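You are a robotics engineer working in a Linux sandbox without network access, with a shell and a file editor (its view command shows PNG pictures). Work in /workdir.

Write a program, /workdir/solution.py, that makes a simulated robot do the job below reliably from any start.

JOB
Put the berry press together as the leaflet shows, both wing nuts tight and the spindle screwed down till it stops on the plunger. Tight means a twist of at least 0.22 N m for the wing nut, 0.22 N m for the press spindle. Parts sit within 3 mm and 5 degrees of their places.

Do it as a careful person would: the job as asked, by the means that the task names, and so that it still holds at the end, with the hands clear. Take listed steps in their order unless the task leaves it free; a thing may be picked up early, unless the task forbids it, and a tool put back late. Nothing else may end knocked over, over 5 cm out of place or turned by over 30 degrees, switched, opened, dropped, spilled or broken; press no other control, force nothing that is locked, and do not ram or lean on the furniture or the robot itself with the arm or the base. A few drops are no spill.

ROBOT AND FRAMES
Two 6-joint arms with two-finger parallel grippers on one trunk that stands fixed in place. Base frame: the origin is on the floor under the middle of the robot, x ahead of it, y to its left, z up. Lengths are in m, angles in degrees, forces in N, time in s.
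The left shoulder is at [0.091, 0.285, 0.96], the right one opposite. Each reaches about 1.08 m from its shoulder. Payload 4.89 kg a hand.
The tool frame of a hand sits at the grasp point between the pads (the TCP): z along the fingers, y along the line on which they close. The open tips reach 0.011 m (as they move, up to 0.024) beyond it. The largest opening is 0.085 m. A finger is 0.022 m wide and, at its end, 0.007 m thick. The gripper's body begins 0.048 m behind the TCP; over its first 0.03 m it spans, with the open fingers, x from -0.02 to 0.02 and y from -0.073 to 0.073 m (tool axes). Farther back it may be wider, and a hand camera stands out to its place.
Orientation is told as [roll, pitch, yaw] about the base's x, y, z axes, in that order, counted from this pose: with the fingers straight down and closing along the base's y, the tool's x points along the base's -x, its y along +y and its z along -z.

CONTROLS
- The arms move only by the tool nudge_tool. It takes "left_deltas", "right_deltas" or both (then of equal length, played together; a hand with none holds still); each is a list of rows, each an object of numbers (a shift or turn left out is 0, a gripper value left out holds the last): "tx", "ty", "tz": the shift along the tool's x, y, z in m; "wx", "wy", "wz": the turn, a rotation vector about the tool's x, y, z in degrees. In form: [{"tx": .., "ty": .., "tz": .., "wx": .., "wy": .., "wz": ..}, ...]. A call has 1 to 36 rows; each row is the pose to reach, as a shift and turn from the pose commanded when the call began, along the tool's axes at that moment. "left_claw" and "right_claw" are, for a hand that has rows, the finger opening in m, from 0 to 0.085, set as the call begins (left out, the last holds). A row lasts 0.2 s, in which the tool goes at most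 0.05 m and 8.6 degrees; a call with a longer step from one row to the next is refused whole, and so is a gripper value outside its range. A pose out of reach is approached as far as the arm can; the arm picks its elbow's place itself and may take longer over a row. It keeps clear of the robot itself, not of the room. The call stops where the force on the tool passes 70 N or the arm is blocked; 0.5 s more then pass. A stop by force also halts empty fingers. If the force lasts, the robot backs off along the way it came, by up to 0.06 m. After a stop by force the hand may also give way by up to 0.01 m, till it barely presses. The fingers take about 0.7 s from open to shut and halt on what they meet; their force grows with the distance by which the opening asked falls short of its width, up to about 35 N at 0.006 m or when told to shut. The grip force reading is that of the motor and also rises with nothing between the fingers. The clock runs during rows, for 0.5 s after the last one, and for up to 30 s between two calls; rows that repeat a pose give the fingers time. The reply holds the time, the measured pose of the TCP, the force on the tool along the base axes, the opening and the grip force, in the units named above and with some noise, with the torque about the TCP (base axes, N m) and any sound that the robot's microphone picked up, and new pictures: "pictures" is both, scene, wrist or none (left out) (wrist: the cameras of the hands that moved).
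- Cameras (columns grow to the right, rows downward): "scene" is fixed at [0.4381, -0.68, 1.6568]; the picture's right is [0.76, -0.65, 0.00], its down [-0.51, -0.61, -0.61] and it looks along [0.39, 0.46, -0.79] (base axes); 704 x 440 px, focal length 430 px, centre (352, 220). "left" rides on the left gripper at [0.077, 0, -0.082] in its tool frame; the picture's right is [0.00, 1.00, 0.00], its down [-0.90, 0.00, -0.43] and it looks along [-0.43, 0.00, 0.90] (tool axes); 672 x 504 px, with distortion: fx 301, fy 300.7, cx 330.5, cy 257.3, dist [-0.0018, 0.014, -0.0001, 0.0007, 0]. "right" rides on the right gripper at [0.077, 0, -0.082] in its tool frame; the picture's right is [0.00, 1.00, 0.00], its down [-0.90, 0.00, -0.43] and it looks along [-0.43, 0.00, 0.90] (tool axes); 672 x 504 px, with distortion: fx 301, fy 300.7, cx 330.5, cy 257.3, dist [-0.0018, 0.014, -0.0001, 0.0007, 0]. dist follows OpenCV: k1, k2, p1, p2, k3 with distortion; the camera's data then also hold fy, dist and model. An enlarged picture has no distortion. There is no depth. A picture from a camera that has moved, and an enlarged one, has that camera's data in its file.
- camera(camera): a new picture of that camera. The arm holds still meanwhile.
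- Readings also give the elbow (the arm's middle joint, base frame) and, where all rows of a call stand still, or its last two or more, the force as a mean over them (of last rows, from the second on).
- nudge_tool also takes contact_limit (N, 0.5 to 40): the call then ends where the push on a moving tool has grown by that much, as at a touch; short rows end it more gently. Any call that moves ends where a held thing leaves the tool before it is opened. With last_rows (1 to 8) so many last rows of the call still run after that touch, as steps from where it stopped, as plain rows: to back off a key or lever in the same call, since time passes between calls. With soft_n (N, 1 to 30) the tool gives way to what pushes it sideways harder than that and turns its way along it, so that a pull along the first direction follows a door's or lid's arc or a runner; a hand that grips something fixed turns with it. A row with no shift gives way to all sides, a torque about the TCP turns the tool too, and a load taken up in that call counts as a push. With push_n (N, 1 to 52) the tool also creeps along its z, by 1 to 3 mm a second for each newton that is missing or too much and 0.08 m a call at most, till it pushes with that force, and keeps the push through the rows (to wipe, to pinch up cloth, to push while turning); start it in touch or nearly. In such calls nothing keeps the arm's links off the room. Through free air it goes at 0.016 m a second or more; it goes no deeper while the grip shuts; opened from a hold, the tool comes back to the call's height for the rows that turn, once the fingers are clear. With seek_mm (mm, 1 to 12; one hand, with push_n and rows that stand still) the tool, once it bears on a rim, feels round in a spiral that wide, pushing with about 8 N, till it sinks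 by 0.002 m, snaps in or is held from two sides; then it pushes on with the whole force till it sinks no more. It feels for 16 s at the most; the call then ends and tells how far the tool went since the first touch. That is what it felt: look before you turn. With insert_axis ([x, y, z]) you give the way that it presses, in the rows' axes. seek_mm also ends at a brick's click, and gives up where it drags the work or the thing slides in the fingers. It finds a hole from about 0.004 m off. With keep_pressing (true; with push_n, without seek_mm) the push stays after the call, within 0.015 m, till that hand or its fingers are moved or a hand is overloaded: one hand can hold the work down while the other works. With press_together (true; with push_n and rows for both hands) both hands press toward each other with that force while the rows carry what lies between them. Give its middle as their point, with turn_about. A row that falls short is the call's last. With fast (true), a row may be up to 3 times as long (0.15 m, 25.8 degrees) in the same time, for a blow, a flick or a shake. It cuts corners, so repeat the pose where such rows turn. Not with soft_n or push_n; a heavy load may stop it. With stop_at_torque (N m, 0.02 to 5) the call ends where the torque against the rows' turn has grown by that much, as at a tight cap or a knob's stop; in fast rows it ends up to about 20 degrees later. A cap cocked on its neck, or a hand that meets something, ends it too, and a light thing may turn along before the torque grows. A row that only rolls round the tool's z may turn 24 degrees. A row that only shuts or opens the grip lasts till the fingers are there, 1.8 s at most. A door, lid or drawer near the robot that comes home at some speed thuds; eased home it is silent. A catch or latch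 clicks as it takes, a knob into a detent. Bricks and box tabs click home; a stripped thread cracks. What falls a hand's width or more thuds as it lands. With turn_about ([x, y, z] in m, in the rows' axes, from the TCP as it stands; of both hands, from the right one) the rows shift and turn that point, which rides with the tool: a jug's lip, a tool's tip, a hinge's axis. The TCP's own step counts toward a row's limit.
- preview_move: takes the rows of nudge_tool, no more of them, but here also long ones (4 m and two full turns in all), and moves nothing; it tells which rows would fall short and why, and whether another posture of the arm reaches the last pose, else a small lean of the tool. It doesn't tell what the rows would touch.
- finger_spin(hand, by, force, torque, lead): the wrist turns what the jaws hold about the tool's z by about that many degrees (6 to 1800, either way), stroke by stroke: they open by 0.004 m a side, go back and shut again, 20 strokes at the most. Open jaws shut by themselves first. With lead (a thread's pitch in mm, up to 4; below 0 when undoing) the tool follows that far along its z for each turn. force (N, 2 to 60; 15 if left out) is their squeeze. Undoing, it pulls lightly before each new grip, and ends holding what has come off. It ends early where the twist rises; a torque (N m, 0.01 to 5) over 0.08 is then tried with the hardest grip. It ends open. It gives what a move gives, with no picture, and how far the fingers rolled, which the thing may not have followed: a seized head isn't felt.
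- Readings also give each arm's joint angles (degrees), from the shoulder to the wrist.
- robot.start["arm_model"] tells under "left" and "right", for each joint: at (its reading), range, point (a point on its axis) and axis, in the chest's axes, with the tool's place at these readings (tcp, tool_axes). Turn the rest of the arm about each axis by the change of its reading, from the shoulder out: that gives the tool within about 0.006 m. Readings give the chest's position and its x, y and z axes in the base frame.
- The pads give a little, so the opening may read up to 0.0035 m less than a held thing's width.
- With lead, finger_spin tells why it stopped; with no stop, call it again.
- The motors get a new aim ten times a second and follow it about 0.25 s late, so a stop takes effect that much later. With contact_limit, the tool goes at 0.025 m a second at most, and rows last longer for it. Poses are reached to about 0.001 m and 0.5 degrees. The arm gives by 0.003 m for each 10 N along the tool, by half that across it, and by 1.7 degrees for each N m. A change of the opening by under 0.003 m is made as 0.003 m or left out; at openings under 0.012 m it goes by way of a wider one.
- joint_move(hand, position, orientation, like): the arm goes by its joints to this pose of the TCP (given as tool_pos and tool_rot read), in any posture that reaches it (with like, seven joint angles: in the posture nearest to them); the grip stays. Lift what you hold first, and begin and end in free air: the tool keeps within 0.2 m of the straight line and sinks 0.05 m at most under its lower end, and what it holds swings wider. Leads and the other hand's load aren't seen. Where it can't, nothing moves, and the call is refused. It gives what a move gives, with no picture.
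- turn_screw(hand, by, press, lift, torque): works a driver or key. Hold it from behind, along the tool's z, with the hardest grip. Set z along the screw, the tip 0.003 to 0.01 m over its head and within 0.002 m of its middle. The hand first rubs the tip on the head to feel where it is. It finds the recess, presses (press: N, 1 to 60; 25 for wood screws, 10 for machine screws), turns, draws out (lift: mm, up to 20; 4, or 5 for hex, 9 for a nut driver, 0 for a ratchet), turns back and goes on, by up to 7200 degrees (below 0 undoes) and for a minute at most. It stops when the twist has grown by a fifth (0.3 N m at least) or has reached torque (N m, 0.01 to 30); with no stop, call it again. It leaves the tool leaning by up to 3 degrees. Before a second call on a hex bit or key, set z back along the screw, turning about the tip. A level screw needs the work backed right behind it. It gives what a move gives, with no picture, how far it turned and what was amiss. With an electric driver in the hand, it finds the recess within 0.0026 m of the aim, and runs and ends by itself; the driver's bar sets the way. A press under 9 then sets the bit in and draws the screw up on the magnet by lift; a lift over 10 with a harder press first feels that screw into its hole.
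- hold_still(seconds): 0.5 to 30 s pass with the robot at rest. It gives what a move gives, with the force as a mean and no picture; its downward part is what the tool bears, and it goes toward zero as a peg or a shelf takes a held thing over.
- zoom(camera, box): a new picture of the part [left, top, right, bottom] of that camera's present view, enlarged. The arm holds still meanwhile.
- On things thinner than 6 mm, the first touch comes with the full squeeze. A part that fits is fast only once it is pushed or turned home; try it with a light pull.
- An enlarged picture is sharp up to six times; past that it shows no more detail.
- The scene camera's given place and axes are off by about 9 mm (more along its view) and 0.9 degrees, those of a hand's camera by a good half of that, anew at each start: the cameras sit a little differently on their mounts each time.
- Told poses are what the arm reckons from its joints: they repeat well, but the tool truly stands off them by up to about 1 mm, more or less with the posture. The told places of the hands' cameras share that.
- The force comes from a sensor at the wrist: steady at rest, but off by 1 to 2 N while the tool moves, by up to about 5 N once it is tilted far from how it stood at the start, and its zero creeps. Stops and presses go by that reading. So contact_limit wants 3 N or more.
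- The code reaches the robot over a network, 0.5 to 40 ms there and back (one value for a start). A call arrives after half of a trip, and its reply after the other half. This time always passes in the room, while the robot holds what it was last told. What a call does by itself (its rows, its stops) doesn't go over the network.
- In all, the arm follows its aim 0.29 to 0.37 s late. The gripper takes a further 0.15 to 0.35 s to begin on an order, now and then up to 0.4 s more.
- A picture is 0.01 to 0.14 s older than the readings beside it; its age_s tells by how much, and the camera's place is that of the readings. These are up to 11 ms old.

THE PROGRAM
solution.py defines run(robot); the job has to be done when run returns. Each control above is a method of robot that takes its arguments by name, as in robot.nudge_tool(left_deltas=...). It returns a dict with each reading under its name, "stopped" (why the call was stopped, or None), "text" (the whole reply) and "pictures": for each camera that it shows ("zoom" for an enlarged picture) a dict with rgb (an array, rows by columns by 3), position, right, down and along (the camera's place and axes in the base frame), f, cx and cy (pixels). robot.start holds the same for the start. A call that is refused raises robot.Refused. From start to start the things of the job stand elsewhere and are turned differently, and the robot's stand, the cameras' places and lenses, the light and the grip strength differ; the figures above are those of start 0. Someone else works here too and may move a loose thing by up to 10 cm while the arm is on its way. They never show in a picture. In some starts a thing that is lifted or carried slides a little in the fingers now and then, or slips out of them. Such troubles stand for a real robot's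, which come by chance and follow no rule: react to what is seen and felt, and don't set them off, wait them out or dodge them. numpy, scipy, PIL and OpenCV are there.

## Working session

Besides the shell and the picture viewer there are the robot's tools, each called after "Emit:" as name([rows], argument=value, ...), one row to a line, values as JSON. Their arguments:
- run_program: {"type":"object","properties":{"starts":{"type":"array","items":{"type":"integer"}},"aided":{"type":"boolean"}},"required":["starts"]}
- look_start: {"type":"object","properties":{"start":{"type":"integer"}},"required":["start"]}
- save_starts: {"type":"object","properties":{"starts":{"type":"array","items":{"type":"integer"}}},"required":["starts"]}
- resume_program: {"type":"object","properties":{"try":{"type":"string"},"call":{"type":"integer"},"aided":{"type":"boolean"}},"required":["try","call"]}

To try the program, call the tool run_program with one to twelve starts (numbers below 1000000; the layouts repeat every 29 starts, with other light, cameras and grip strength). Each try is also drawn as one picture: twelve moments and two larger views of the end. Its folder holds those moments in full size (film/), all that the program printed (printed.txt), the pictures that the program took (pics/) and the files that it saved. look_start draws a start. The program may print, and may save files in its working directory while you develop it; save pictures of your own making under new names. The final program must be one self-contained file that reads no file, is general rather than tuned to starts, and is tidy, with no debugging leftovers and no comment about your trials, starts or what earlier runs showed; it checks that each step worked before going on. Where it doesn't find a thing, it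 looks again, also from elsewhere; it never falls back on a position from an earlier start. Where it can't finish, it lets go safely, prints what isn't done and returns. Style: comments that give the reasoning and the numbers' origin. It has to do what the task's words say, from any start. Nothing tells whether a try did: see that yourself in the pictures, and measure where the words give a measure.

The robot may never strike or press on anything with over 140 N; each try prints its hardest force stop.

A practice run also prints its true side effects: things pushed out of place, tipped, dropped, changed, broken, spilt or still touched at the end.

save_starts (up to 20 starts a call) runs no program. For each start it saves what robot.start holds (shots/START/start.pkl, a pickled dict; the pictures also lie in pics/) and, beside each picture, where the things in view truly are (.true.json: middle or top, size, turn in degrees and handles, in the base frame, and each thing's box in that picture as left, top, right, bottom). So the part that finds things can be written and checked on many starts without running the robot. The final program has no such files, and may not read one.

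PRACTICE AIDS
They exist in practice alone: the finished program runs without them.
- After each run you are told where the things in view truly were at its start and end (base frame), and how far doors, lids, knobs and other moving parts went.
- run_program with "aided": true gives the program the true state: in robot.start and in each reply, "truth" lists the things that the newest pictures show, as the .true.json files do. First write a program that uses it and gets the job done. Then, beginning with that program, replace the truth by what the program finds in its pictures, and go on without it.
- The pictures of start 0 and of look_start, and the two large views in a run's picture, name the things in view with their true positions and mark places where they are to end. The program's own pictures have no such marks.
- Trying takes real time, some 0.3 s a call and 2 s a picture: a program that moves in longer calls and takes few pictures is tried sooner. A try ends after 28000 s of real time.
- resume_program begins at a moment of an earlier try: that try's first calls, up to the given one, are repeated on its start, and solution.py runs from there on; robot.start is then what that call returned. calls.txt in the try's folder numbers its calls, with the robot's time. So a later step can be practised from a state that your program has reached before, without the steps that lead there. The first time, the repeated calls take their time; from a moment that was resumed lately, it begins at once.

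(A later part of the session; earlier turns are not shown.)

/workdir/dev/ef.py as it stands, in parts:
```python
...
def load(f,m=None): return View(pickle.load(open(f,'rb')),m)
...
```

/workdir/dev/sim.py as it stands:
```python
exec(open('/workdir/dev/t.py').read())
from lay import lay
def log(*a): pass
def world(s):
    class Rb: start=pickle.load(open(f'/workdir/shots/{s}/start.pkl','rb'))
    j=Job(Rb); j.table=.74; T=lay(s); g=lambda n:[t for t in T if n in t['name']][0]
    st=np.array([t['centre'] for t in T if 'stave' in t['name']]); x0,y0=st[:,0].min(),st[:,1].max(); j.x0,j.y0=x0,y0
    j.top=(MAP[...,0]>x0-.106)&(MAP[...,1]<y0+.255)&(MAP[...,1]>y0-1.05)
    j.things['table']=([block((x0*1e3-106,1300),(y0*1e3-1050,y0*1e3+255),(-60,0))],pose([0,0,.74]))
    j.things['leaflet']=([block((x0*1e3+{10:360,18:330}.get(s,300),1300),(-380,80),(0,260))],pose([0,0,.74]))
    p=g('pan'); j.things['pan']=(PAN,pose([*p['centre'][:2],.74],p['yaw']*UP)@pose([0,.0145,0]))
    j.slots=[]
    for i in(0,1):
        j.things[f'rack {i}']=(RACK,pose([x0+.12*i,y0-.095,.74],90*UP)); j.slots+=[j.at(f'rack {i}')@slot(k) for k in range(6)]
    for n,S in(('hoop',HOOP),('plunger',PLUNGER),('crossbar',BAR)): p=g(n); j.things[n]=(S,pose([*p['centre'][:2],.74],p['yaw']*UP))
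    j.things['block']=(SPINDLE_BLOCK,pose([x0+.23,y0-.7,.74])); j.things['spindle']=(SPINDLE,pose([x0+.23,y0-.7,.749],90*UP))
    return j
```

View /workdir/runs/036_start2029/film.png

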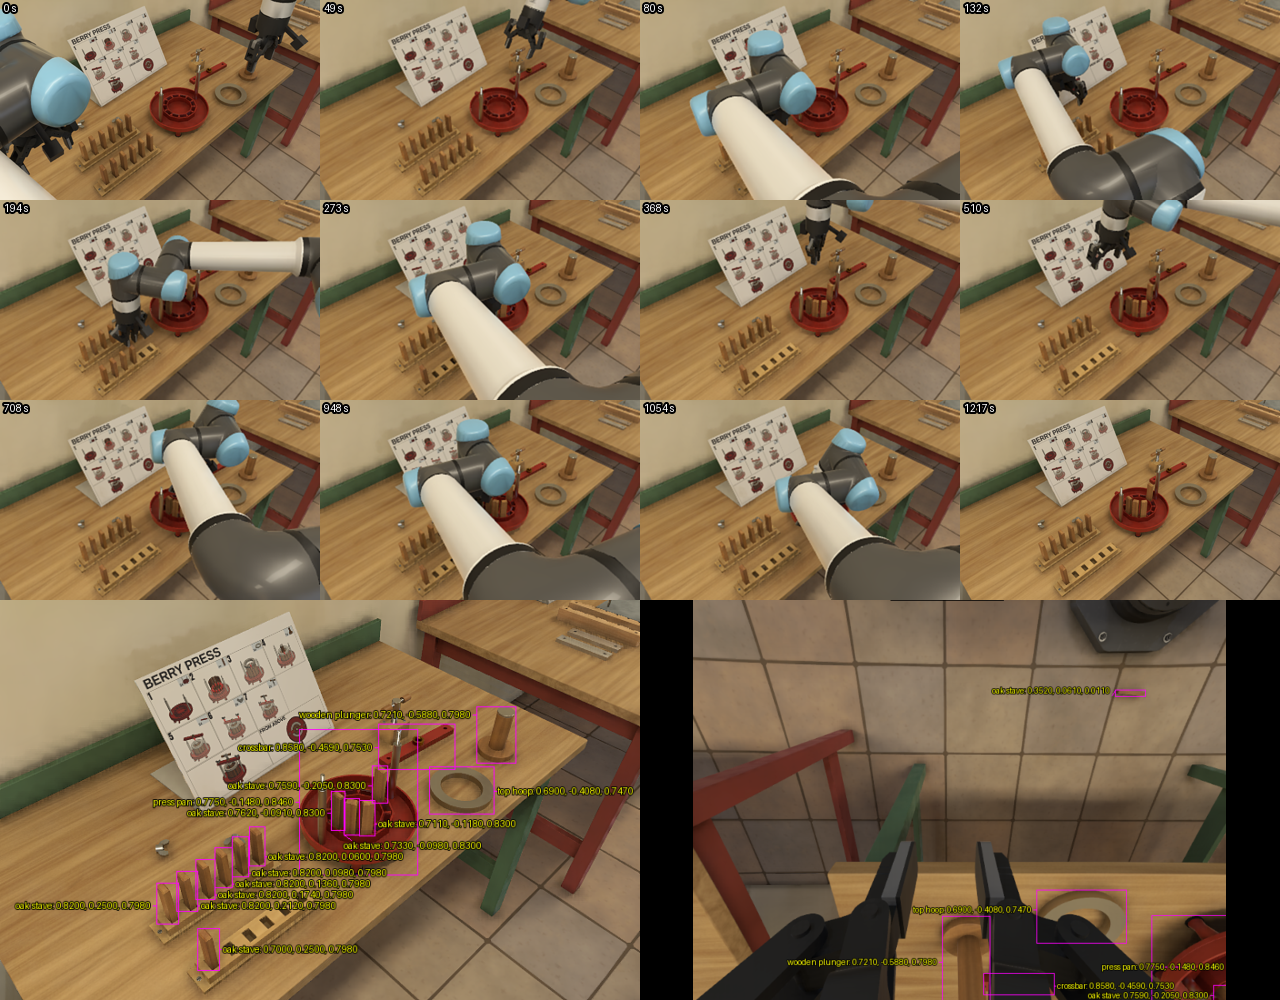

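```bash
cd /workdir; ls runs/036_start2029/pics | grep png | awk -F_ '$1>125 && $1<190' | tr '\n' ' '; python - <<'E'
import json,glob
for f in sorted(glob.glob('/workdir/runs/036_start2029/pics/*.json')):
    n=int(f.split('/')[-1].split('_')[0])
    if 125<n<192 and 'true' not in f:
        d=json.load(open(f)); print(f.split('/')[-1],{k:d[k] for k in ('position','along') if k in d})
E
cat dev/t.py; grep -h "way " runs/035_start*/log.txt | head -60
```

```text
128_zoom.png 133_zoom.png 135_zoom.png 142_zoom.png 144_zoom.png 150_zoom.png 152_zoom.png 158_zoom.png 160_zoom.png 166_zoom.png 172_zoom.png 175_zoom.png 177_zoom.png 181_left.png 183_left.png 185_left.png 187_left.png 189_left.png 128_zoom.json {'position': [0.6248, 0.1353, 0.9713], 'along': [0.4282, 0.0093, -0.9037]}
133_zoom.json {'position': [0.6231, 0.1365, 0.9573], 'along': [0.4334, -0.0032, -0.9012]}
135_zoom.json {'position': [0.667, -0.1336, 0.9902], 'along': [0.3805, 0.1944, -0.9041]}
142_zoom.json {'position': [0.665, -0.1335, 1.0], 'along': [0.3859, 0.191, -0.9026]}
144_zoom.json {'position': [0.6234, 0.1739, 0.9692], 'along': [0.4318, 0.0031, -0.9019]}
150_zoom.json {'position': [0.624, 0.174, 0.9581], 'along': [0.4266, 0.001, -0.9045]}
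152_zoom.json {'position': [0.6723, -0.183, 0.9905], 'along': [0.2274, 0.3526, -0.9077]}
158_zoom.json {'position': [0.6734, -0.1844, 1.0008], 'along': [0.2208, 0.3647, -0.9045]}
160_zoom.json {'position': [0.6007, 0.2098, 0.955], 'along': [0.5804, 0.0125, -0.8142]}
166_zoom.json {'position': [0.6076, 0.2124, 0.9428], 'along': [0.5809, -0.0009, -0.814]}
172_zoom.json {'position': [0.7122, -0.168, 1.1078], 'along': [0.4061, 0.1547, -0.9007]}
175_zoom.json {'position': [0.7617, -0.1994, 1.1079], 'along': [-0.0096, 0.4278, -0.9039]}
177_zoom.json {'position': [0.7263, -0.1101, 1.108], 'along': [0.2819, -0.322, -0.9038]}
181_left.json {'position': [0.7007, 0.0776, 1.066], 'along': [-0.4266, 0.0013, -0.9044]}
183_left.json {'position': [0.6851, 0.2444, 1.0182], 'along': [-0.1724, -0.7501, -0.6386]}
185_left.json {'position': [0.6085, 0.1031, 1.0662], 'along': [0.3736, -0.2157, -0.9021]}
187_left.json {'position': [0.4694, 0.1827, 0.9856], 'along': [0.7526, -0.4343, -0.4949]}
189_left.json {'position': [0.5234, -0.0344, 1.0182], 'along': [0.5681, 0.5228, -0.6355]}
import sys,pickle,time,glob
exec(''.join(open(f).read() for f in sorted(glob.glob('/workdir/src/p[0-9]*.py'))))
sys.path.insert(0,'/workdir/dev')
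np.set_printoptions(precision=2,suppress=True,linewidth=170)
from ef import hs,vs
def toolpose(st,h): return pose(st[h+'_tool_pos'],Rotation.from_euler('xyz',st[h+'_tool_rot'],degrees=True).as_matrix())@DOWN
def loadv(f,mount=np.zeros(6)):
    p=pickle.load(open(f,'rb')); h=p['cam']; st=p['state']
    return View(p,(gripper(round(st[h+'_width']*1000)),toolpose(st,h)),mount)
def draw(v,P,col=(0,255,0),sc=1,im=None):
    if im is None: im=cv2.resize(v.rgb[:,:,::-1],None,fx=sc,fy=sc,interpolation=cv2.INTER_CUBIC)
    for u in (v.pixels(P)+.5)*sc-.5:
        if 0<=u[0]<im.shape[1]-1 and 0<=u[1]<im.shape[0]-1: im[int(round(u[1])),int(round(u[0]))]=col; im[int(round(u[1])),int(round(u[0]))+1]=col
    return im
def show(T): return np.r_[T[:3,3]*1000,rotvec(T)]
def views(run):
    out=[None]
    with open(glob.glob(f'/workdir/runs/{run}*/views.pkl')[0],'rb') as f:
        while True:
            try: out.append(pickle.load(f))
            except EOFError: return out
def mk(p,mount=None,wood=None):
    p=dict(p); p['rgb']=cv2.imdecode(p['jpg'],1)[:,:,::-1].copy()
    return View(p,(gripper(round(max(p['width'],0)*1000))[:7],p['tool']),p['mount'] if mount is None else mount,p['wood'] if wood is None else wood)
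def tune(name,groups,build,p,doubt,steps=(1,.5,.25,.12)):
    """groups: list of [views, pose, others]"""
    def ev(p,groups):
        S=build(*p); sc=[]; out=[]
        for V,g,others in groups:
            e=lambda v,T:visible_edges(v,S,T,others)
            T,q,_=fit_edges(V,e,g,doubt,reach=1*MM); out.append((T,q))
            for v in V:
                P,D=e(v,T); P=carry(T,P); f,n,c=seek_edges(v,P,D@T[:3,:3].T,3,False); sc.append((np.exp(-(((v.pixels(P)-f)*n).sum(1)/1.2)**2)*c).mean())
        return np.mean(sc),out
    p=np.array(p,float); best,o=ev(p,groups)
    for st in steps:
      for rep in range(2):
        for i in range(len(p)):
            for d in(st,-st):
                while True:
                    r=p.copy(); r[i]+=d; s,oo=ev(r,groups)
                    if s>best+1e-3: best,p,o=s,r,oo
                    else: break
    print(name,p,round(best,2)); [print('   ',show(T),round(q,2)) for T,q in o]; return build(*p),o
   way 58 2.45 [700.  11. 876.] [770.   3. 931.] [778. -93. 931.] [ 823. -147.  909.]
   way 57 2.72 [700.  49. 876.] [644.   7. 931.] [ 717. -188.  931.] [ 717. -188.  909.]
   way 6 1.95 [700.  87. 876.] [722.  21. 909.] [ 806. -124.  909.]
   way 8 1.91 [700. 125. 876.] [700. 125. 909.] [ 779. -112.  909.]
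   way 5 1.89 [700. 163. 876.] [726.  98. 909.] [ 750. -115.  909.]
   way 43 1.90 [820.  11. 876.] [653. -72. 876.] [653. -72. 908.] [ 726. -132.  908.]
   way 110 3.03 [700. 200. 876.] [650. 152. 891.] [653. -71. 891.] [653. -71. 909.] [ 621. -143.  909.] [ 714. -158.  909.]
   way 175 3.83 [820.  49. 876.] [701. -25. 933.] [652. -73. 933.] [ 629. -222.  933.] [ 675. -285.  933.] [ 675. -285.  908.] [ 735. -212.  908.]
   way 173 3.68 [818.  87. 876.] [834.  19. 891.] [870. -53. 891.] [870. -53. 961.] [ 914. -118.  961.] [ 914. -118.  908.] [ 920. -197.  908.] [ 885. -268.  908.] [ 759. -223.  908.]
   way 61 3.18 [817. 125. 876.] [836.  57. 931.] [ 914. -118.  931.] [ 914. -118.  909.] [ 919. -197.  909.] [ 788. -221.  909.]
   way 447 6.96 [815. 163. 875.] [756. 200. 890.] [756. 200. 995.] [ 776. -143.  995.] [ 817. -200.  933.] [ 817. -200.  908.]
   way 30 1.10 [813. 200. 874.] [759. 156. 889.] [713.  79. 889.] [694.  12. 875.]
   way 351 4.85 [700.  12. 876.] [770.   4. 996.] [794. -19. 996.] [ 826. -177.  996.] [ 826. -177.  909.]
   way 28 3.86 [ 717. -380.  785.] [ 768. -332.  940.] [ 755. -184.  940.] [ 750. -114.  915.]
   way 26 3.78 [ 730. -616.  875.] [ 730. -616. 1012.] [ 770. -168. 1012.]
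   way 12 4.46 [ 849. -481.  799.] [ 830. -414.  998.] [ 770. -238.  998.] [ 770. -168.  998.]
   way 204 2.07 [852. 297. 781.] [782. 308. 834.] [669.   3. 834.] [645. -63. 779.]
   way 61 3.72 [660. -60. 787.] [660. -60. 842.] [796. -10. 842.] [796. -10. 985.] [ 861. -134.  985.]
   way 83 1.83 [858. 295. 781.] [789. 306. 810.] [670.   3. 810.] [647. -63. 780.]
   way 532 4.20 [662. -55. 789.] [662. -55. 994.] [625. -89. 994.] [ 675. -342.  994.] [ 675. -342.  789.]
   way 6 1.81 [ 670. -341.  787.] [ 670. -341.  985.] [ 679. -203.  985.]
   way 13 4.71 [ 930. -499.  894.] [ 861. -493.  894.] [ 750. -352.  894.] [ 750. -352. 1062.] [ 770. -168. 1062.]
   way 112 2.53 [699.   9. 876.] [698. -82. 876.] [698. -82. 931.] [ 721. -212.  931.] [ 721. -212.  909.]
   way 80 3.02 [698.  47. 876.] [698.  47. 891.] [849. -77. 891.] [849. -77. 933.] [ 835. -208.  933.] [ 835. -208.  908.]
   way 211 3.60 [698.  86. 876.] [720.  20. 931.] [ 627. -216.  931.] [ 650. -291.  931.] [ 650. -291.  908.] [ 730. -240.  908.]
   way 199 3.95 [698. 124. 876.] [723.  58. 909.] [ 615. -292.  909.] [ 708. -344.  909.] [ 751. -261.  909.]
   way 101 3.90 [698. 162. 876.] [646. 115. 891.] [ 907. -131.  891.] [ 929. -206.  891.] [ 911. -282.  891.] [ 857. -339.  891.] [ 857. -339.  909.] [ 779. -266.  909.]
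   way 308 4.34 [818.  10. 876.] [696. -59. 931.] [ 645. -140.  931.] [ 627. -216.  931.] [ 707. -344.  931.] [ 707. -344.  908.] [ 784. -361.  908.] [ 858. -338.  908.] [ 808. -258.  908.]
   way 336 5.53 [699. 200. 876.] [699. 200. 891.] [ 644. -140.  891.] [ 644. -140.  961.] [ 650. -291.  961.] [ 650. -291.  909.] [ 707. -344.  909.] [ 784. -361.  909.] [ 859. -338.  909.] [ 912. -281.  909.] [ 829. -237.  909.]
   way 10 1.85 [818.  48. 876.] [832. -21. 906.] [ 863. -122.  906.] [ 825. -181.  908.]
   way 6 1.77 [816.  86. 875.] [758.  48. 908.] [ 803. -159.  908.]
   way 5 1.90 [816. 123. 876.] [759.  83. 909.] [ 774. -155.  909.]
   way 34 2.32 [813. 162. 875.] [758. 119. 905.] [ 699. -112.  905.] [ 744. -166.  908.]
   way 21 1.10 [812. 199. 874.] [758. 155. 889.] [712.  76. 889.] [693.   9. 876.]
   way 16 1.78 [699.  10. 875.] [699.  10. 905.] [ 683. -130.  905.] [ 727. -184.  909.]
   way 54 3.91 [ 692. -490.  784.] [ 750. -451.  938.] [ 770. -337.  938.] [ 780. -268.  913.]
   way 18 3.85 [ 733. -607.  875.] [ 773. -665. 1013.] [ 777. -211. 1013.]
   way 12 4.30 [ 855. -552.  799.] [ 901. -605. 1004.] [ 778. -210. 1004.] [ 778. -210.  998.]
   way 124 1.88 [761. 278. 783.] [761. 278. 834.] [725. -74. 834.] [655. -74. 834.] [655. -74. 779.]
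   way 17 2.34 [670. -69. 787.] [670. -69. 984.] [ 635. -137.  984.] [ 682. -215.  984.]
   way 149 2.07 [875. 306. 781.] [805. 315. 834.] [679.  -8. 834.] [656. -73. 779.]
   way 70 3.53 [670. -70. 787.] [670. -70. 842.] [774. -50. 842.] [854. -70. 842.] [854. -70. 984.] [ 876. -208.  984.]
   way 16 4.56 [ 929. -501.  894.] [ 912. -433.  909.] [ 890. -358.  909.] [ 890. -358. 1061.] [ 776. -212. 1061.]
   way 37 3.01 [752.   9. 876.] [842. -40. 876.] [842. -40. 931.] [ 839. -202.  931.] [ 839. -202.  909.]
   way 102 2.50 [751.  46. 876.] [693.   7. 931.] [ 734. -159.  931.] [ 734. -159.  910.]
   way 12 2.43 [750.  85. 876.] [770.  18. 909.] [845. -41. 909.] [ 843. -173.  909.]
   way 14 2.12 [751. 123. 876.] [772.  56. 906.] [868. -86. 906.] [ 832. -146.  909.]
   way 5 1.95 [748. 161. 876.] [772.  95. 908.] [ 806. -127.  908.]
   way 7 1.53 [868.   9. 876.] [806. -24. 909.] [ 776. -125.  909.]
   way 11 2.25 [748. 199. 876.] [696. 152. 906.] [702. -85. 906.] [ 750. -137.  909.]
   way 261 4.52 [868.  47. 876.] [880. -22. 891.] [903. -81. 891.] [903. -81. 961.] [ 932. -231.  961.] [ 887. -297.  961.] [ 887. -297.  909.] [ 816. -331.  909.] [ 736. -326.  909.] [ 730. -192.  909.]
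   way 161 4.44 [865.  85. 875.] [880.  16. 930.] [ 937. -224.  930.] [ 895. -293.  930.] [ 895. -293.  908.] [ 824. -332.  908.] [ 745. -220.  908.]
   way 547 6.93 [864. 123. 874.] [806.  84. 994.] [ 705. -253.  994.] [ 766. -306.  932.] [ 772. -236.  907.]
   way 30 0.98 [864. 161. 874.] [807. 120. 889.] [765.  78. 889.] [744.  11. 875.]
   way 184 4.80 [750.  10. 875.] [820.  -0. 930.] [844. -41. 930.] [ 927. -238.  930.] [ 879. -300.  930.] [ 879. -300.  909.] [ 794. -236.  909.]
   way 35 1.14 [871. 200. 877.] [830. 143. 892.] [751.  10. 892.] [751.  10. 877.]
   way 94 4.15 [751.  10. 876.] [821.  -0. 909.] [842. -40. 909.] [ 928. -236.  909.] [ 928. -236.  931.] [ 881. -299.  931.] [ 881. -299.  909.] [ 821. -224.  909.]
   way 42 4.04 [ 746. -518.  785.] [ 805. -481.  940.] [ 787. -307.  940.] [ 794. -237.  915.]
   way 18 3.69 [ 721. -650.  876.] [ 720. -580. 1013.] [ 787. -180. 1013.]
   way 12 4.07 [ 900. -509.  799.] [ 869. -572. 1004.] [ 787. -180. 1004.] [ 787. -180.  999.]
```

```bash
cd /workdir; ls shots | tr '\n' ' '; OMP_NUM_THREADS=1 timeout 100 python dev/dry.py 28 -v 2>&1 | grep -E "way|TAKE" | cut -c1-230 | head -30; grep -h -i "left the tool" runs/*/log.txt runs/*/printed.txt | cut -c1-200 | sort | uniq | head -40
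```

```text
0 1 10 11 12 13 14 15 16 17 18 19 2 20 21 22 23 24 25 26 27 28 3 4 5 6 7 8 9 TAKE right stave 0 [700.  60. 748.   0.   0.  90.] -> [761.49 -91.16 780.     0.     0.    89.  ] grip [ -0.     0.    99.68   0.   180.     0.  ] 0.032 tilt 0
   way 257 2.80 [700.  60. 876.] [688. -16. 876.] [688. -16. 931.] [ 698. -121.  931.] [761. -91. 908.]
TAKE right stave 1 [700.  98. 748.   0.   0.  90.] -> [ 759.51 -204.34  780.      0.      0.     89.  ] grip [ -0.     0.    99.68   0.   180.     0.  ] 0.032 tilt 0
   way 211 4.29 [700.  98. 876.] [723.  32. 931.] [ 610. -145.  931.] [ 760. -204.  931.] [ 760. -204.  908.]
TAKE right stave 2 [700. 136. 748.   0.   0.  90.] -> [733.06 -98.24 780.     0.     0.   119.  ] grip [ -0.     0.    99.99 127.28 127.28  -0.  ] 0.02 tilt 0
   way 6 1.79 [700. 136. 876.] [647.  90. 908.] [733. -98. 908.]
TAKE right stave 3 [700. 174. 748.   0.   0.  90.] -> [ 711.99 -118.6   780.      0.      0.    149.  ] grip [ -0.     0.    99.99 127.28 127.28  -0.  ] 0.02 tilt 0
   way 17 2.15 [700. 174. 876.] [649. 126. 906.] [663. -69. 906.] [ 712. -119.  908.]
TAKE right stave 6 [820.  60. 748.   0.   0.  90.] -> [ 703.91 -146.76  780.      0.      0.    179.  ] grip [ -0.     0.    99.99 127.28 127.28  -0.  ] 0.02 tilt 0
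   way 185 3.10 [820.  60. 876.] [761.  23. 908.] [688. -16. 908.] [ 610. -145.  908.] [ 704. -147.  908.]
TAKE right stave 4 [700. 212. 748.   0.   0.  90.] -> [ 711.   -175.19  780.      0.      0.     29.  ] grip [ -0.     2.43  99.78 122.05 122.05 -10.68] 0.02 tilt 10
   way 140 3.94 [698. 212. 876.] [648. 163. 906.] [ 644. -198.  906.] [ 710. -173.  908.]
TAKE right stave 7 [820.  98. 748.   0.   0.  90.] -> [ 731.35 -196.26  780.      0.      0.     59.  ] grip [ -0.     2.43  99.78 122.05 122.05 -10.68] 0.02 tilt 10
   way 154 3.81 [818.  98. 876.] [835.  30. 908.] [897. -80. 908.] [ 888. -232.  908.] [ 829. -284.  908.] [ 829. -284.  933.] [ 751. -300.  933.] [ 676. -275.  933.] [ 676. -275.  908.] [ 729. -195.  908.]
TAKE right stave 5 [700. 250. 748.   0.   0.  90.] -> [ 787.94 -197.25  780.      0.      0.    119.  ] grip [ -0.     2.43  99.78 122.05 122.05 -10.68] 0.02 tilt 10
   way 36 3.54 [698. 250. 876.] [729. 187. 908.] [ 913. -157.  908.] [ 786. -198.  908.]
TAKE right stave 8 [820. 136. 748.   0.   0.  90.] -> [ 809.02 -176.9   780.      0.      0.    -31.  ] grip [ -0.     4.79  99.15 116.4  116.4  -20.53] 0.02 tilt 20
   way 38 3.23 [815. 136. 875.] [835.  69. 930.] [ 811. -173.  930.] [ 811. -173.  907.]
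TAKE right stave 9 [820. 174. 748.   0.   0.  90.] -> [ 817.09 -148.73  780.      0.      0.     -1.  ] grip [ -0.     4.79  99.15 116.4  116.4  -20.53] 0.02 tilt 20
   way 90 2.96 [815. 174. 875.] [837. 107. 905.] [ 900. -216.  905.] [ 883. -168.  905.] [ 817. -144.  907.]
TAKE right stave 10 [820. 212. 748.   0.   0.  90.] -> [700.  60. 748.   0.   0.  90.] grip [ -0.     7.    98.12 110.4  110.4  -29.58] 0.02 tilt 30
   way 42 1.01 [813. 212. 874.] [759. 167. 889.] [693.  60. 889.] [693.  60. 874.]
TAKE right stave 10 [700.  60. 748.   0.   0.  90.] -> [ 810.01 -120.31  780.      0.      0.     29.  ] grip [ -0.     0.    99.99 127.28 127.28  -0.  ] 0.02 tilt 0
   way 22 2.04 [700.  60. 876.] [770.  56. 908.] [838. -19. 908.] [ 810. -120.  908.]
TAKE left stave 11 [820. 250. 748.   0.   0.  90.] -> [700.  60. 748.   0.   0.  90.] grip [ -0.     0.    99.99 127.28 127.28  -0.  ] 0.02 tilt 0
   way 30 1.14 [820. 250. 876.] [782. 191. 891.] [700.  60. 891.] [700.  60. 876.]
TAKE right stave 11 [700.  60. 748.   0.   0.  90.] -> [789.65 -99.23 780.     0.     0.    59.  ] grip [ -0.     0.    99.99 127.28 127.28  -0.  ] 0.02 tilt 0
   way 49 1.88 [700.  60. 876.] [770.  56. 908.] [838. -19. 908.] [790. -99. 908.]
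TAKE right hoop [ 690. -408.  740.    0.    0.  104.] -> [ 760.5  -147.75  868.      0.      0.    149.  ] grip [-49.8   28.75  25.63 155.88  90.    -0.  ] 0.033 tilt 0
   way 163 5.07 [ 674. -463.  786.] [ 731. -422.  841.] [ 889. -379.  841.] [ 889. -379.  939.] [ 853. -225.  939.] [ 788. -198.  914.]
   l #107 t202 [ 672.8 -278.2  766.3] err [-0.5  0.3  0.1] [-0.1 -0.1 -0.1] F [-0.7  0.4  1.5] Tz 0.080 w 42.0 c42  the held thing left the tool 
   l #108 t210 [734.5 -22.9 767.3] err [0.5 0.6 2.5] [-0.1 -0.2  0.1] F [1.1 0.  0.3] Tz -0.090 w 0.0 c0  the held thing left the tool 
   l #141 t236 [910.4  44.4 843.4] err [248.1  85.7  56.1] [-0.8  6.9 10.2] F [ 0.6  0.5 -0.3] Tz -0.030 w 0.0   the held thing left the tool 
   l #153 t257 [979.9 124.1 768.7] err [-0.6 -0.3  1. ] [-0.  -0.4 -0.1] F [-0.6  1.1  0.4] Tz -0.050 w 0.0 c0  the held thing left the tool 
   l #223 t374 [ 632.5 -288.3  766.4] err [0.1 0.1 0.8] [ 0.2  0.  -0. ] F [0.2 1.1 2.9] Tz 0.030 w 42.4 c42  the held thing left the tool 
   l #372 t636 [963.9  79.9 766.3] err [0.2 0.4 0.5] [ 0.  -0.1  0. ] F [ 0.   0.8 -0.1] Tz -0.020 w 18.4 c0  the held thing left the tool 
   l #405 t697 [893.7 381.8 780.4] err [-0.5 -0.3 -0.6] [ 0.1  0.1 -0.1] F [ 0.  -0.3 -0.1] Tz -0.010 w 34.8   the held thing left the tool 
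   l #415 t729 [648.7  38.2 771. ] err [ 0.9 -0.7  5.8] [-0.4 -0.6 -0.1] F [ 1.2 -0.4  6.7] Tz 0.020 w 17.2  {'contact_limit': 9} the held thing left the tool 
   l #624 t1021 [1015.3  145.4  781.7] err [ 0.1  0.1 -1.5] [ 0.   0.2 -0.1] F [ 0.3 -3.2  0.9] Tz 0.220 w 8.9   the held thing left the tool 
   l t651 [637.9 269.2 765. ] err [ 0.3 -0.3  0.7] [-0.1 -0.2  0.1] F [-1.1 -1.   0. ] Tz -0.100 w 17.2 c0  stopped in row 1 (left hand): the held thing left the tool; the commanded pose is now the me
   r #104 t186 [698.4  86.7 992.6] err [-97.  211.3  82.4] [-0.1 -0.5 39. ] F [ 0.3 -0.1 -0.8] Tz 0.000 w 0.0   the held thing left the tool 
   r #1058 t2249 [ 669.9 -349.4  789.9] err [-0.1  0.2 -0.1] [ 0.1 -0.2 -0.1] F [ 0.4  0.2 -0.1] Tz 0.000 w 0.0  {'contact_limit': 12} the held thing left the tool 
   r #155 t273 [ 657.8 -293.6  762.3] err [-0.4  0.6  0.8] [0.1 0.2 0.1] F [ 0.  -0.3 -1.5] Tz 0.010 w 42.0 c42  the held thing left the tool 
   r #284 t497 [ 744.5  -79.7 1007.6] err [-29.5 133.8  99.2] [ 0.3 -0.3 12. ] F [0.7 0.  0.4] Tz 0.000 w 0.0   the held thing left the tool 
   r #344 t621 [ 614.1 -296.3  763. ] err [-0.6  0.5  1. ] [-0.1 -0.1 -0.2] F [ 0.3 -1.  -0.5] Tz 0.090 w 0.0 c0  the held thing left the tool 
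   r #348 t585 [ 794.5 -433.8  989.6] err [  15.9 -237.5    4.8] [ -0.2  -0.1 -33.1] F [-0.6  0.   0.2] Tz 0.000 w 0.0   the held thing left the tool 
   r #377 t664 [803.   25.2 937.7] err [ 87.2 425.2 148.7] [ -0.8   0.1 -29.8] F [-0.4  0.4 -0.2] Tz 0.000 w 0.0   the held thing left the tool 
   r #418 t613 [ 725.  -361.6  766. ] err [ 0.3 -0.8  3.4] [ 0.   0.1 -0. ] F [-1.9 -1.4  1.5] Tz -0.080 w 35.3 c37  the held thing left the tool 
   r #422 t783 [ 670.6 -310.6  763.1] err [ 0.1 -0.6  0.6] [-0.1  0.1 -0. ] F [ 0.4 -0.5  1.7] Tz 0.030 w 41.6 c42  the held thing left the tool 
   r #540 t1020 [ 662.  -299.9  760.9] err [-0.1  0.2  0.3] [-0.1 -0.1  0. ] F [ 0.2 -1.   2.5] Tz 0.030 w 42.4 c42  the held thing left the tool 
   r #597 t1130 [708.8 -52.4 784.1] err [-0.   0.1 -0. ] [ 0. -0. -0.] F [ 0.4  1.4 -1.7] Tz -0.020 w 31.2   the held thing left the tool 
   r #84 t160 [914.8  79.9 768.6] err [-0.3 -0.1  2.2] [ 0.  -0.2 -0.1] F [-0.7 -1.2  1.1] Tz 0.100 w 15.6 c0  the held thing left the tool 
   r t248 [642.4 286.8 765.8] err [0. 0. 0.] [0. 0. 0.] F [-0.3 -0.2  2.3] Tz -0.030 w 0.0 c0 claw stopped in row 1 (right hand): the held thing left the tool; the commanded pose is now the measured o
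   r t290 [705.1 -81.8 966.8] err [0. 0. 0.] [0. 0. 0.] F [0.4 0.1 0.4] Tz 0.010 w 16.9  {'push_n': 5} roll -0 T[0.1  0.   0.01] stopped in row 5 (right hand): the held thing left the tool; the comman
At stave 5: the right arm was stopped: stopped in row 10 (right hand): the held thing left the tool; the commanded pose is now the measured one.
At the crossbar: the right arm was stopped: stopped in row 14 (right hand): the held thing left the tool; the commanded pose is now the measured one.
MISHAP the crossbar 0 call 348 the right arm was stopped: stopped in row 14 (right hand): the held thing left the tool; the commanded pose is now the measured one 
MISHAP the left arm was stopped: stopped in row 6 (left hand): the held thing left the tool; the commanded pose is now the measured one
stopped in row 5 (right hand): the held thing left the tool; the commanded pose is now the measured one
```

```bash
cd /workdir; python - <<'E'
import cv2,numpy as np
d='runs/036_start2029/pics/'
ims=[cv2.resize(cv2.imread(d+n),(480,360)) for n in ('160_zoom.png','166_zoom.png','172_zoom.png','181_left.png','185_left.png','187_left.png')]
cv2.imwrite('v/a.png',np.vstack([np.hstack(ims[:3]),np.hstack(ims[3:])]))
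E
```

```text
(no output)
```

View /workdir/v/a.png

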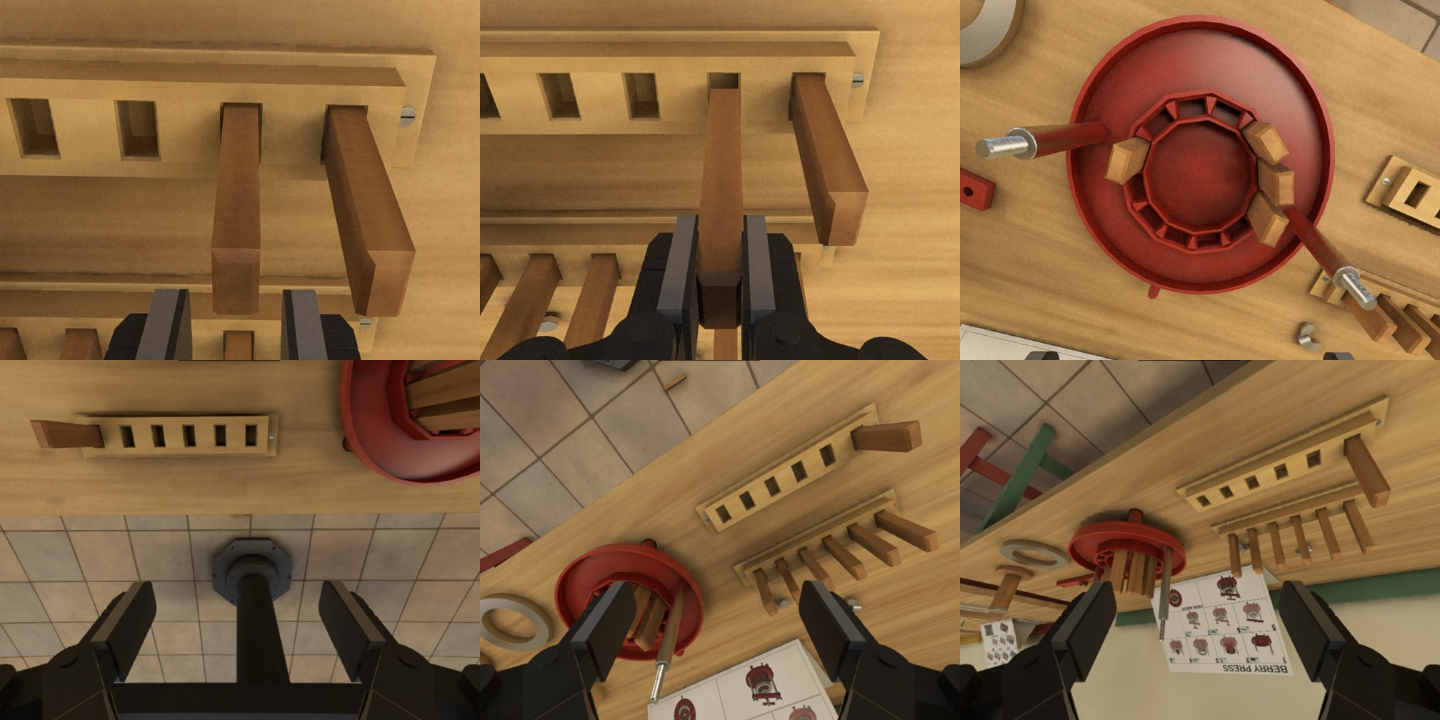

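```bash
cd /workdir; for k in "#104 t186" "#284 t497" "#377 t664" "#348 t585" "#141 t236"; do f=$(grep -l -- "$k .*left the tool" runs/*/log.txt | head -1); echo "== $f"; n=$(grep -n -- "$k .*left the tool" $f | head -1 | cut -d: -f1); sed -n "$((n-6)),$((n+90))p" $f | grep -E "way|TAKE|left the tool|inspect|hunt|in hand|sight" | cut -c1-210 | head -8; done; ls dev
```

```text
== runs/026_start10/log.txt
in hand stave 2 38 [-1.1 -0.4  1.3 -0.1 -0.5 -0.2] 0.88
   r #104 t186 [698.4  86.7 992.6] err [-97.  211.3  82.4] [-0.1 -0.5 39. ] F [ 0.3 -0.1 -0.8] Tz 0.000 w 0.0   the held thing left the tool 
== runs/026_start8/log.txt
in hand stave 11 82 [-0.3 -0.7  0.6 -0.3 -0.8 -0.1] 0.9
   r #284 t497 [ 744.5  -79.7 1007.6] err [-29.5 133.8  99.2] [ 0.3 -0.3 12. ] F [0.7 0.  0.4] Tz 0.000 w 0.0   the held thing left the tool 
== runs/026_start7/log.txt
in hand wing nut 0 112 [ 0.  -1.1  0.7  0.8  0.5 -0.2] 0.73
   r #377 t664 [803.   25.2 937.7] err [ 87.2 425.2 148.7] [ -0.8   0.1 -29.8] F [-0.4  0.4 -0.2] Tz 0.000 w 0.0   the held thing left the tool 
== runs/028_start7/log.txt
in hand crossbar 115 [-0.2 -0.2  1.3 -0.  -0.2 -0. ] 0.82
   way 17 4.13 [ 875. -623.  785.] [ 807. -606.  990.] [ 779. -196.  990.] [ 779. -196.  985.]
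   r #348 t585 [ 794.5 -433.8  989.6] err [  15.9 -237.5    4.8] [ -0.2  -0.1 -33.1] F [-0.6  0.   0.2] Tz 0.000 w 0.0   the held thing left the tool 
MISHAP the crossbar 0 call 348 the right arm was stopped: stopped in row 14 (right hand): the held thing left the tool; the commanded pose is now the measured one 
hunt crossbar 119 6 (0.15, array([ 779.2, -196.8,  919.5])) (0.57, array([ 803.6, -494.3,  758.9])) (-0.25, array([ 690.3, -230. ,  998.2])) (-0.26, array([ 681.3, -624.9, 1003.2]))
inspect crossbar 125 6 [ 803.6 -494.3  758.9] [ 806.3 -518.3  740.6   -1.2    1.1  -66.5] tilt 2 0.46
inspect crossbar 131 6 [ 779.2 -196.8  919.5] [ 830.9 -277.2  800.3   10.9    1.4 -170.2] tilt 7 0.39
TAKE right crossbar [ 806.3 -518.3  740.6   -1.2    1.1  -66.5] -> [ 779.2 -196.8  919.5    0.     0.   -22.9] grip [ -0.    0.   26.1   0.  180.    0. ] 0.04
== runs/031_start1/log.txt
   way 222 1.56 [961.  80. 788.] [961.  80. 842.] [861.  11. 842.] [716. -73. 842.] [716. -73. 787.] [662. -41. 787.]
   l #141 t236 [910.4  44.4 843.4] err [248.1  85.7  56.1] [-0.8  6.9 10.2] F [ 0.6  0.5 -0.3] Tz -0.030 w 0.0   the held thing left the tool 
MISHAP the left arm was stopped: stopped in row 6 (left hand): the held thing left the tool; the commanded pose is now the measured one
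sight wing nut 0 73 [978. 124.] [972.1 118.7 754.2  65.7 118.7  68.3] from last [63. 77.] 0.94 0.99
TAKE left wing nut 0 [972.1 118.7 754.2  65.7 118.7  68.3] -> [664.1 -50.2 748.6  38.2 111.  115.2] grip [ -0.1  16.8   1.9  23.6 -23.4  87.9] 0.052000000000000005
   l #153 t257 [979.9 124.1 768.7] err [-0.6 -0.3  1. ] [-0.  -0.4 -0.1] F [-0.6  1.1  0.4] Tz -0.050 w 0.0 c0  the held thing left the tool 
sight wing nut 0 76 [1000.  148.] [1007.7  136.3  748.9   49.5 -116.8 -121.4] from last [19. 23.] 0.7 0.99
TAKE left wing nut 0 [1007.7  136.3  748.9   49.5 -116.8 -121.4] -> [664.1 -50.2 748.6  38.2 111.  115.2] grip [-0.9 19.  10.9 87.6 -8.8 -7.2] 0.0315
base.py
build.py
dp.py
dr.py
dry.py
ed.py
ef.py
f1.py
f2.py
f3.py
g1.py
g2.py
g3.py
g4.py
g5.py
jumps.py
lay.py
lg.sh
lint.py
m.py
nv.py
ov.py
pn.py
qs.py
rp.py
s.sh
s1.py
s2.py
sfm.py
sheet.py
sim.py
st.sh
sv.py
t.py
t1.py
t2.py
t3.py
t4.py
t5.py
t6.py
tr.py
tw.py
u1.py
u2.py
u3.py
u4.py
x1.py
x2.py
x3.py
x_drop.py
x_nut.py
x_sl.py
x_sv.py
xr.py
```

```bash
cd /workdir; ls runs/036_start2029/pics | grep png | awk -F_ '$1>189 && $1<260' | sort -n | tr '\n' ' '; python - <<'E'
import cv2,numpy as np,glob
d='runs/036_start2029/pics/'
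fs=sorted((f for f in glob.glob(d+'*zoom.png') if 189<int(f.split('/')[-1].split('_')[0])<232),key=lambda f:int(f.split('/')[-1].split('_')[0]))
print([f.split('/')[-1] for f in fs])
ims=[cv2.resize(cv2.imread(n),(400,300)) for n in fs[:8]]
cv2.imwrite('v/a.png',np.vstack([np.hstack(ims[:4]),np.hstack(ims[4:8])]))
E
```

```text
192_left.png 196_zoom.png 198_zoom.png 200_zoom.png 202_zoom.png 204_zoom.png 206_zoom.png 210_zoom.png 219_zoom.png 221_zoom.png 223_zoom.png 225_right.png 226_zoom.png 228_right.png 229_zoom.png 232_right.png 233_zoom.png 235_right.png 236_zoom.png 239_left.png 240_zoom.png 242_left.png 243_zoom.png 247_right.png 249_right.png 251_right.png 253_right.png 255_right.png 258_right.png ['196_zoom.png', '198_zoom.png', '200_zoom.png', '202_zoom.png', '204_zoom.png', '206_zoom.png', '210_zoom.png', '219_zoom.png', '221_zoom.png', '223_zoom.png', '226_zoom.png', '229_zoom.png']
```

View /workdir/v/a.png

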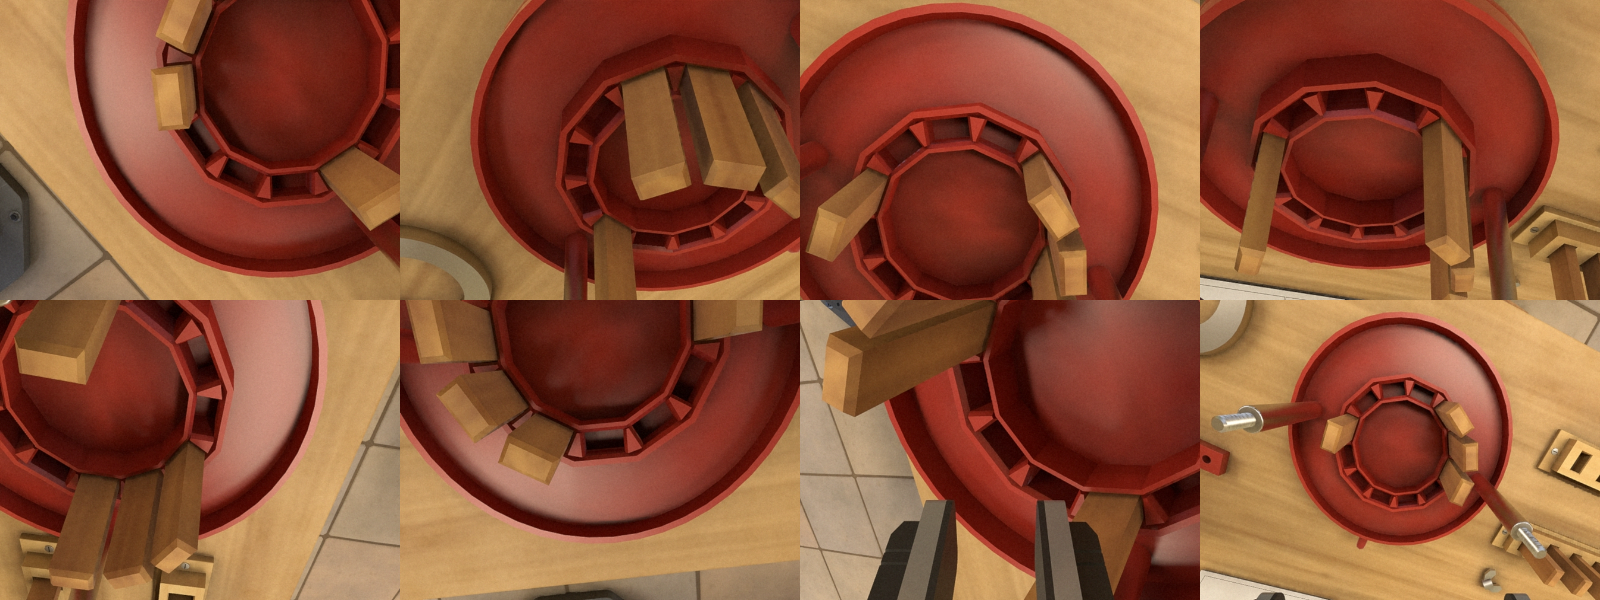

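```bash
cd /workdir; cat dev/dp.py | head -60; echo ------; cat dev/x_drop.py | head -70; echo -----; cat dev/pn.py | head -30; grep -c "^inspect" runs/*/log.txt | grep -v ":0"
```

```text
import sys; sys.argv=['x']+sys.argv[1:]
exec(open('/workdir/dev/dry.py').read())
import cProfile,pstats,signal
j=setup(int(sys.argv[1]))
def h(*a): raise KeyboardInterrupt
signal.signal(signal.SIGALRM,h); signal.alarm(200)
pr=cProfile.Profile(); pr.enable()
try:
    for name,step in j.steps()[1:]:
        t=time.time(); step(); print(name,j.mv[-3:],'%.0f'%(time.time()-t),flush=True)
except KeyboardInterrupt: import traceback; print(traceback.format_exc()[-2500:])
pr.disable(); pstats.Stats(pr).sort_stats('cumtime').print_stats(28)
------

def run(robot):
    robot = Counted(robot); job = Job(robot); job.done = []; rng = np.random.default_rng(int(abs(robot.start['right_tool_pos'][0]) * 1e4))
    job.look_round(); job.draw_pan_near(); out = []; arm = job.right
    KEY = dict(stave='stave', hoop='hoop', plunger='plunger', crossbar='crossbar', spindle='spindle'); last = [None]
    def known(): return {n: ([d.__dict__ for d in s], T) for n, (s, T) in job.things.items()}
    def drop(arm, name, grip, lift, where, top):
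        if not job.take(arm, name, grip, lift): log('NOT TAKEN', name); return
        solids, T = job.things.pop(name); load = carry(inv(job.held), skin(solids)); T = arm.pose @ inv(job.held)
        for _ in range(200):
            p = where(); G = pose([*p[:2], 0], rng.uniform(-40, 40) * UP) @ shifted(T, -T[:3, 3]); G = shifted(G, (job.table + rng.uniform(.015, top) - carry(G, skin(solids))[:, 2].min()) * UP)
            S = G @ job.held
            if job.room(*job.things).flat[flat_distance(MAP, p).argmin()] > .1 and arm.reaches(S) and job.gap(arm, S, grip.opening, load) > .008:
                try:
                    if job.travel(arm, S, load=load): break
                except Slipped: log('natural slip'); break
        G = arm.pose @ inv(job.held); arm.claw(grip.opening); job.held = None; arm.move(backed(arm.aim, .03))
        log('DROP', name, show(G)); P = np.r_[carry(G, middle_of(solids))[:2], job.table + .03]; rec = dict(name=name, G=G, things=known(), table=job.table, top=job.top, wide=[], close=[])
        tab = job.things['table']; job.things['table'] = (tab[0], shifted(tab[1], .1 * UP)); a = job.nearest(P); seen = []
        for _ in job.circle(a, P, .3):
            v = a.look(); rec['wide'].append(v.n); seen += robot.truth
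        c = [t for t in seen if kind_of(name).split()[-1] in t['name']]
        c = [t for t in c if all(np.linalg.norm(np.array(t['centre']) - job.middle(n)) > .008 for n in job.things if kind_of(n) == kind_of(name))]
        if c:
            t = min(c, key=lambda t: flat_distance(t['centre'], P)); rec['truth'] = t; P = np.array(t['centre']); log('  truth', t['centre'], t['yaw'], t['tilt']); r = radius_of(solids) + .02
        else: r = .11
        a = job.nearest(P)
        for _ in job.circle(a, P, .2 + radius_of(solids)): rec['close'].append(a.look(P, r).n)
        job.things['table'] = tab
        job.things[name] = ([block(60, 60, (-20, 20))], pose(P)) if not c else ([block(*[1000 * s for s in t['size'][:2]], 1000 * (t['foot_top_z'][1] - t['foot_top_z'][0]))], pose(P, t['yaw'] * UP)); job.done.append(name)
        pickle.dump(rec, open('drops.pkl', 'ab'))
    pan = job.at('pan')[:3, 3]; near = lambda r0, r1: lambda: pan + rng.uniform(r0, r1) * toward(rng.uniform(0, 360))
    def anyplan(name, grips, lift):
        for a in (job.right, job.left):
            g = [g for g in sorted(grips, key=lambda g: g.cost) if job.ease(a, job.at(name) @ g.pose, g, lift, (name,)) is not None]
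            if g: return a, name, g[0], lift
    for k in (0, 6, 1, 2):
        grips, goals = STAVE_FACES if k % 6 else STAVE_EDGES, all_round(job.at('pan') @ socket(k), 180)
        name, plan = next(((n, p) for n in job.racked() for p in [job.plan(arm, n, grips, goals, .03, .028)] if p), (None, None))
        try:
            if plan and job.transfer(arm, name, *plan, .03, .028, .012): job.done.append(name)
        except Trouble as e: log('TROUBLE', e); job.done.append(name); arm.claw(.03)
    for name, where, top in [('wing nut 0', near(.075, .11), .23), ('wing nut 1', near(.13, .22), .23), (0, near(.04, .11), .08), (0, near(.13, .2), .08), (0, lambda: job.slots[rng.integers(12)][:3, 3] + rng.uniform(0, .06) * toward(rng.uniform(0, 360)), .06), (0, near(.1, .15), .08),
                             ('spindle', near(.15, .3), .23), ('plunger', near(.17, .3), .16), ('hoop', near(.12, .3), .2), ('crossbar', near(.1, .3), .23)]:
        try:
            name = name or job.racked()[0]; kind = kind_of(name)
            if kind != 'stave': job.locate(name)
            grips = dict(stave=STAVE_FACES, hoop=HOOP_GRIPS, plunger=PLUNGER_GRIPS, crossbar=BAR_GRIPS, spindle=HUB_GRIPS + LEANING_HUB_GRIPS).get(kind) or nut_shifts(job.at(name))
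            p = anyplan(name, grips, .042)
            if p: drop(*p, where, top)
        except Trouble as e: log('TROUBLE', name, e)
-----
# pn.py run:view:state ... : offline pan fit
exec(open('/workdir/dev/t.py').read())
models=dict(PAN=PAN,RACK=RACK,HOOP=HOOP,PLUNGER=PLUNGER,BAR=BAR,NUT=NUT,SPINDLE=SPINDLE,STAVE=STAVE,SPINDLE_BLOCK=SPINDLE_BLOCK)
def loadjob(run,k):
    st=pickle.load(open(f'/workdir/runs/{run}/state{k}.pkl','rb')); j=Job.__new__(Job); j.__dict__.update(st['job'])
    def mks(d): s=Solid.__new__(Solid); s.__dict__.update(d); return s
    j.things={n:(models[s] if isinstance(s,str) else [mks(d) for d in s],T) for n,(s,T) in st['things'].items()}
    return j
if sys.argv[0].endswith('pn.py'):
  PP={}
  for a in sys.argv[1:]:
    run,n,k=a.split(':'); n=int(n); P=PP.setdefault(run,None) or PP.__setitem__(run,views(run)) or PP[run]
    j=loadjob(run,k); V=[mk(P[n+i]) for i in range(3)]; old=j.at('pan'); t=time.time()
    for off,span in ((pose([.008,-.01,0],7*UP),18*MM),(pose([.06,.07,0]),18*MM)):
        T=scan_edges(V,j.pan_edges,[old@off@spin(a) for a in range(-14,16,2)],square(span,1.5*MM))
        T,q,_=fit_edges(V,j.pan_edges,T,FLAT); print(a,show(old)[[0,1,2,5]],show(T)[[0,1,2,5]],round(q,2),'%.0fs'%(time.time()-t))
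runs/028_start0/log.txt:12
runs/028_start1/log.txt:6
runs/028_start7/log.txt:12
runs/030_start9/log.txt:8
runs/032_start42/log.txt:96
runs/032_start54/log.txt:10
runs/035_start71/log.txt:5
```

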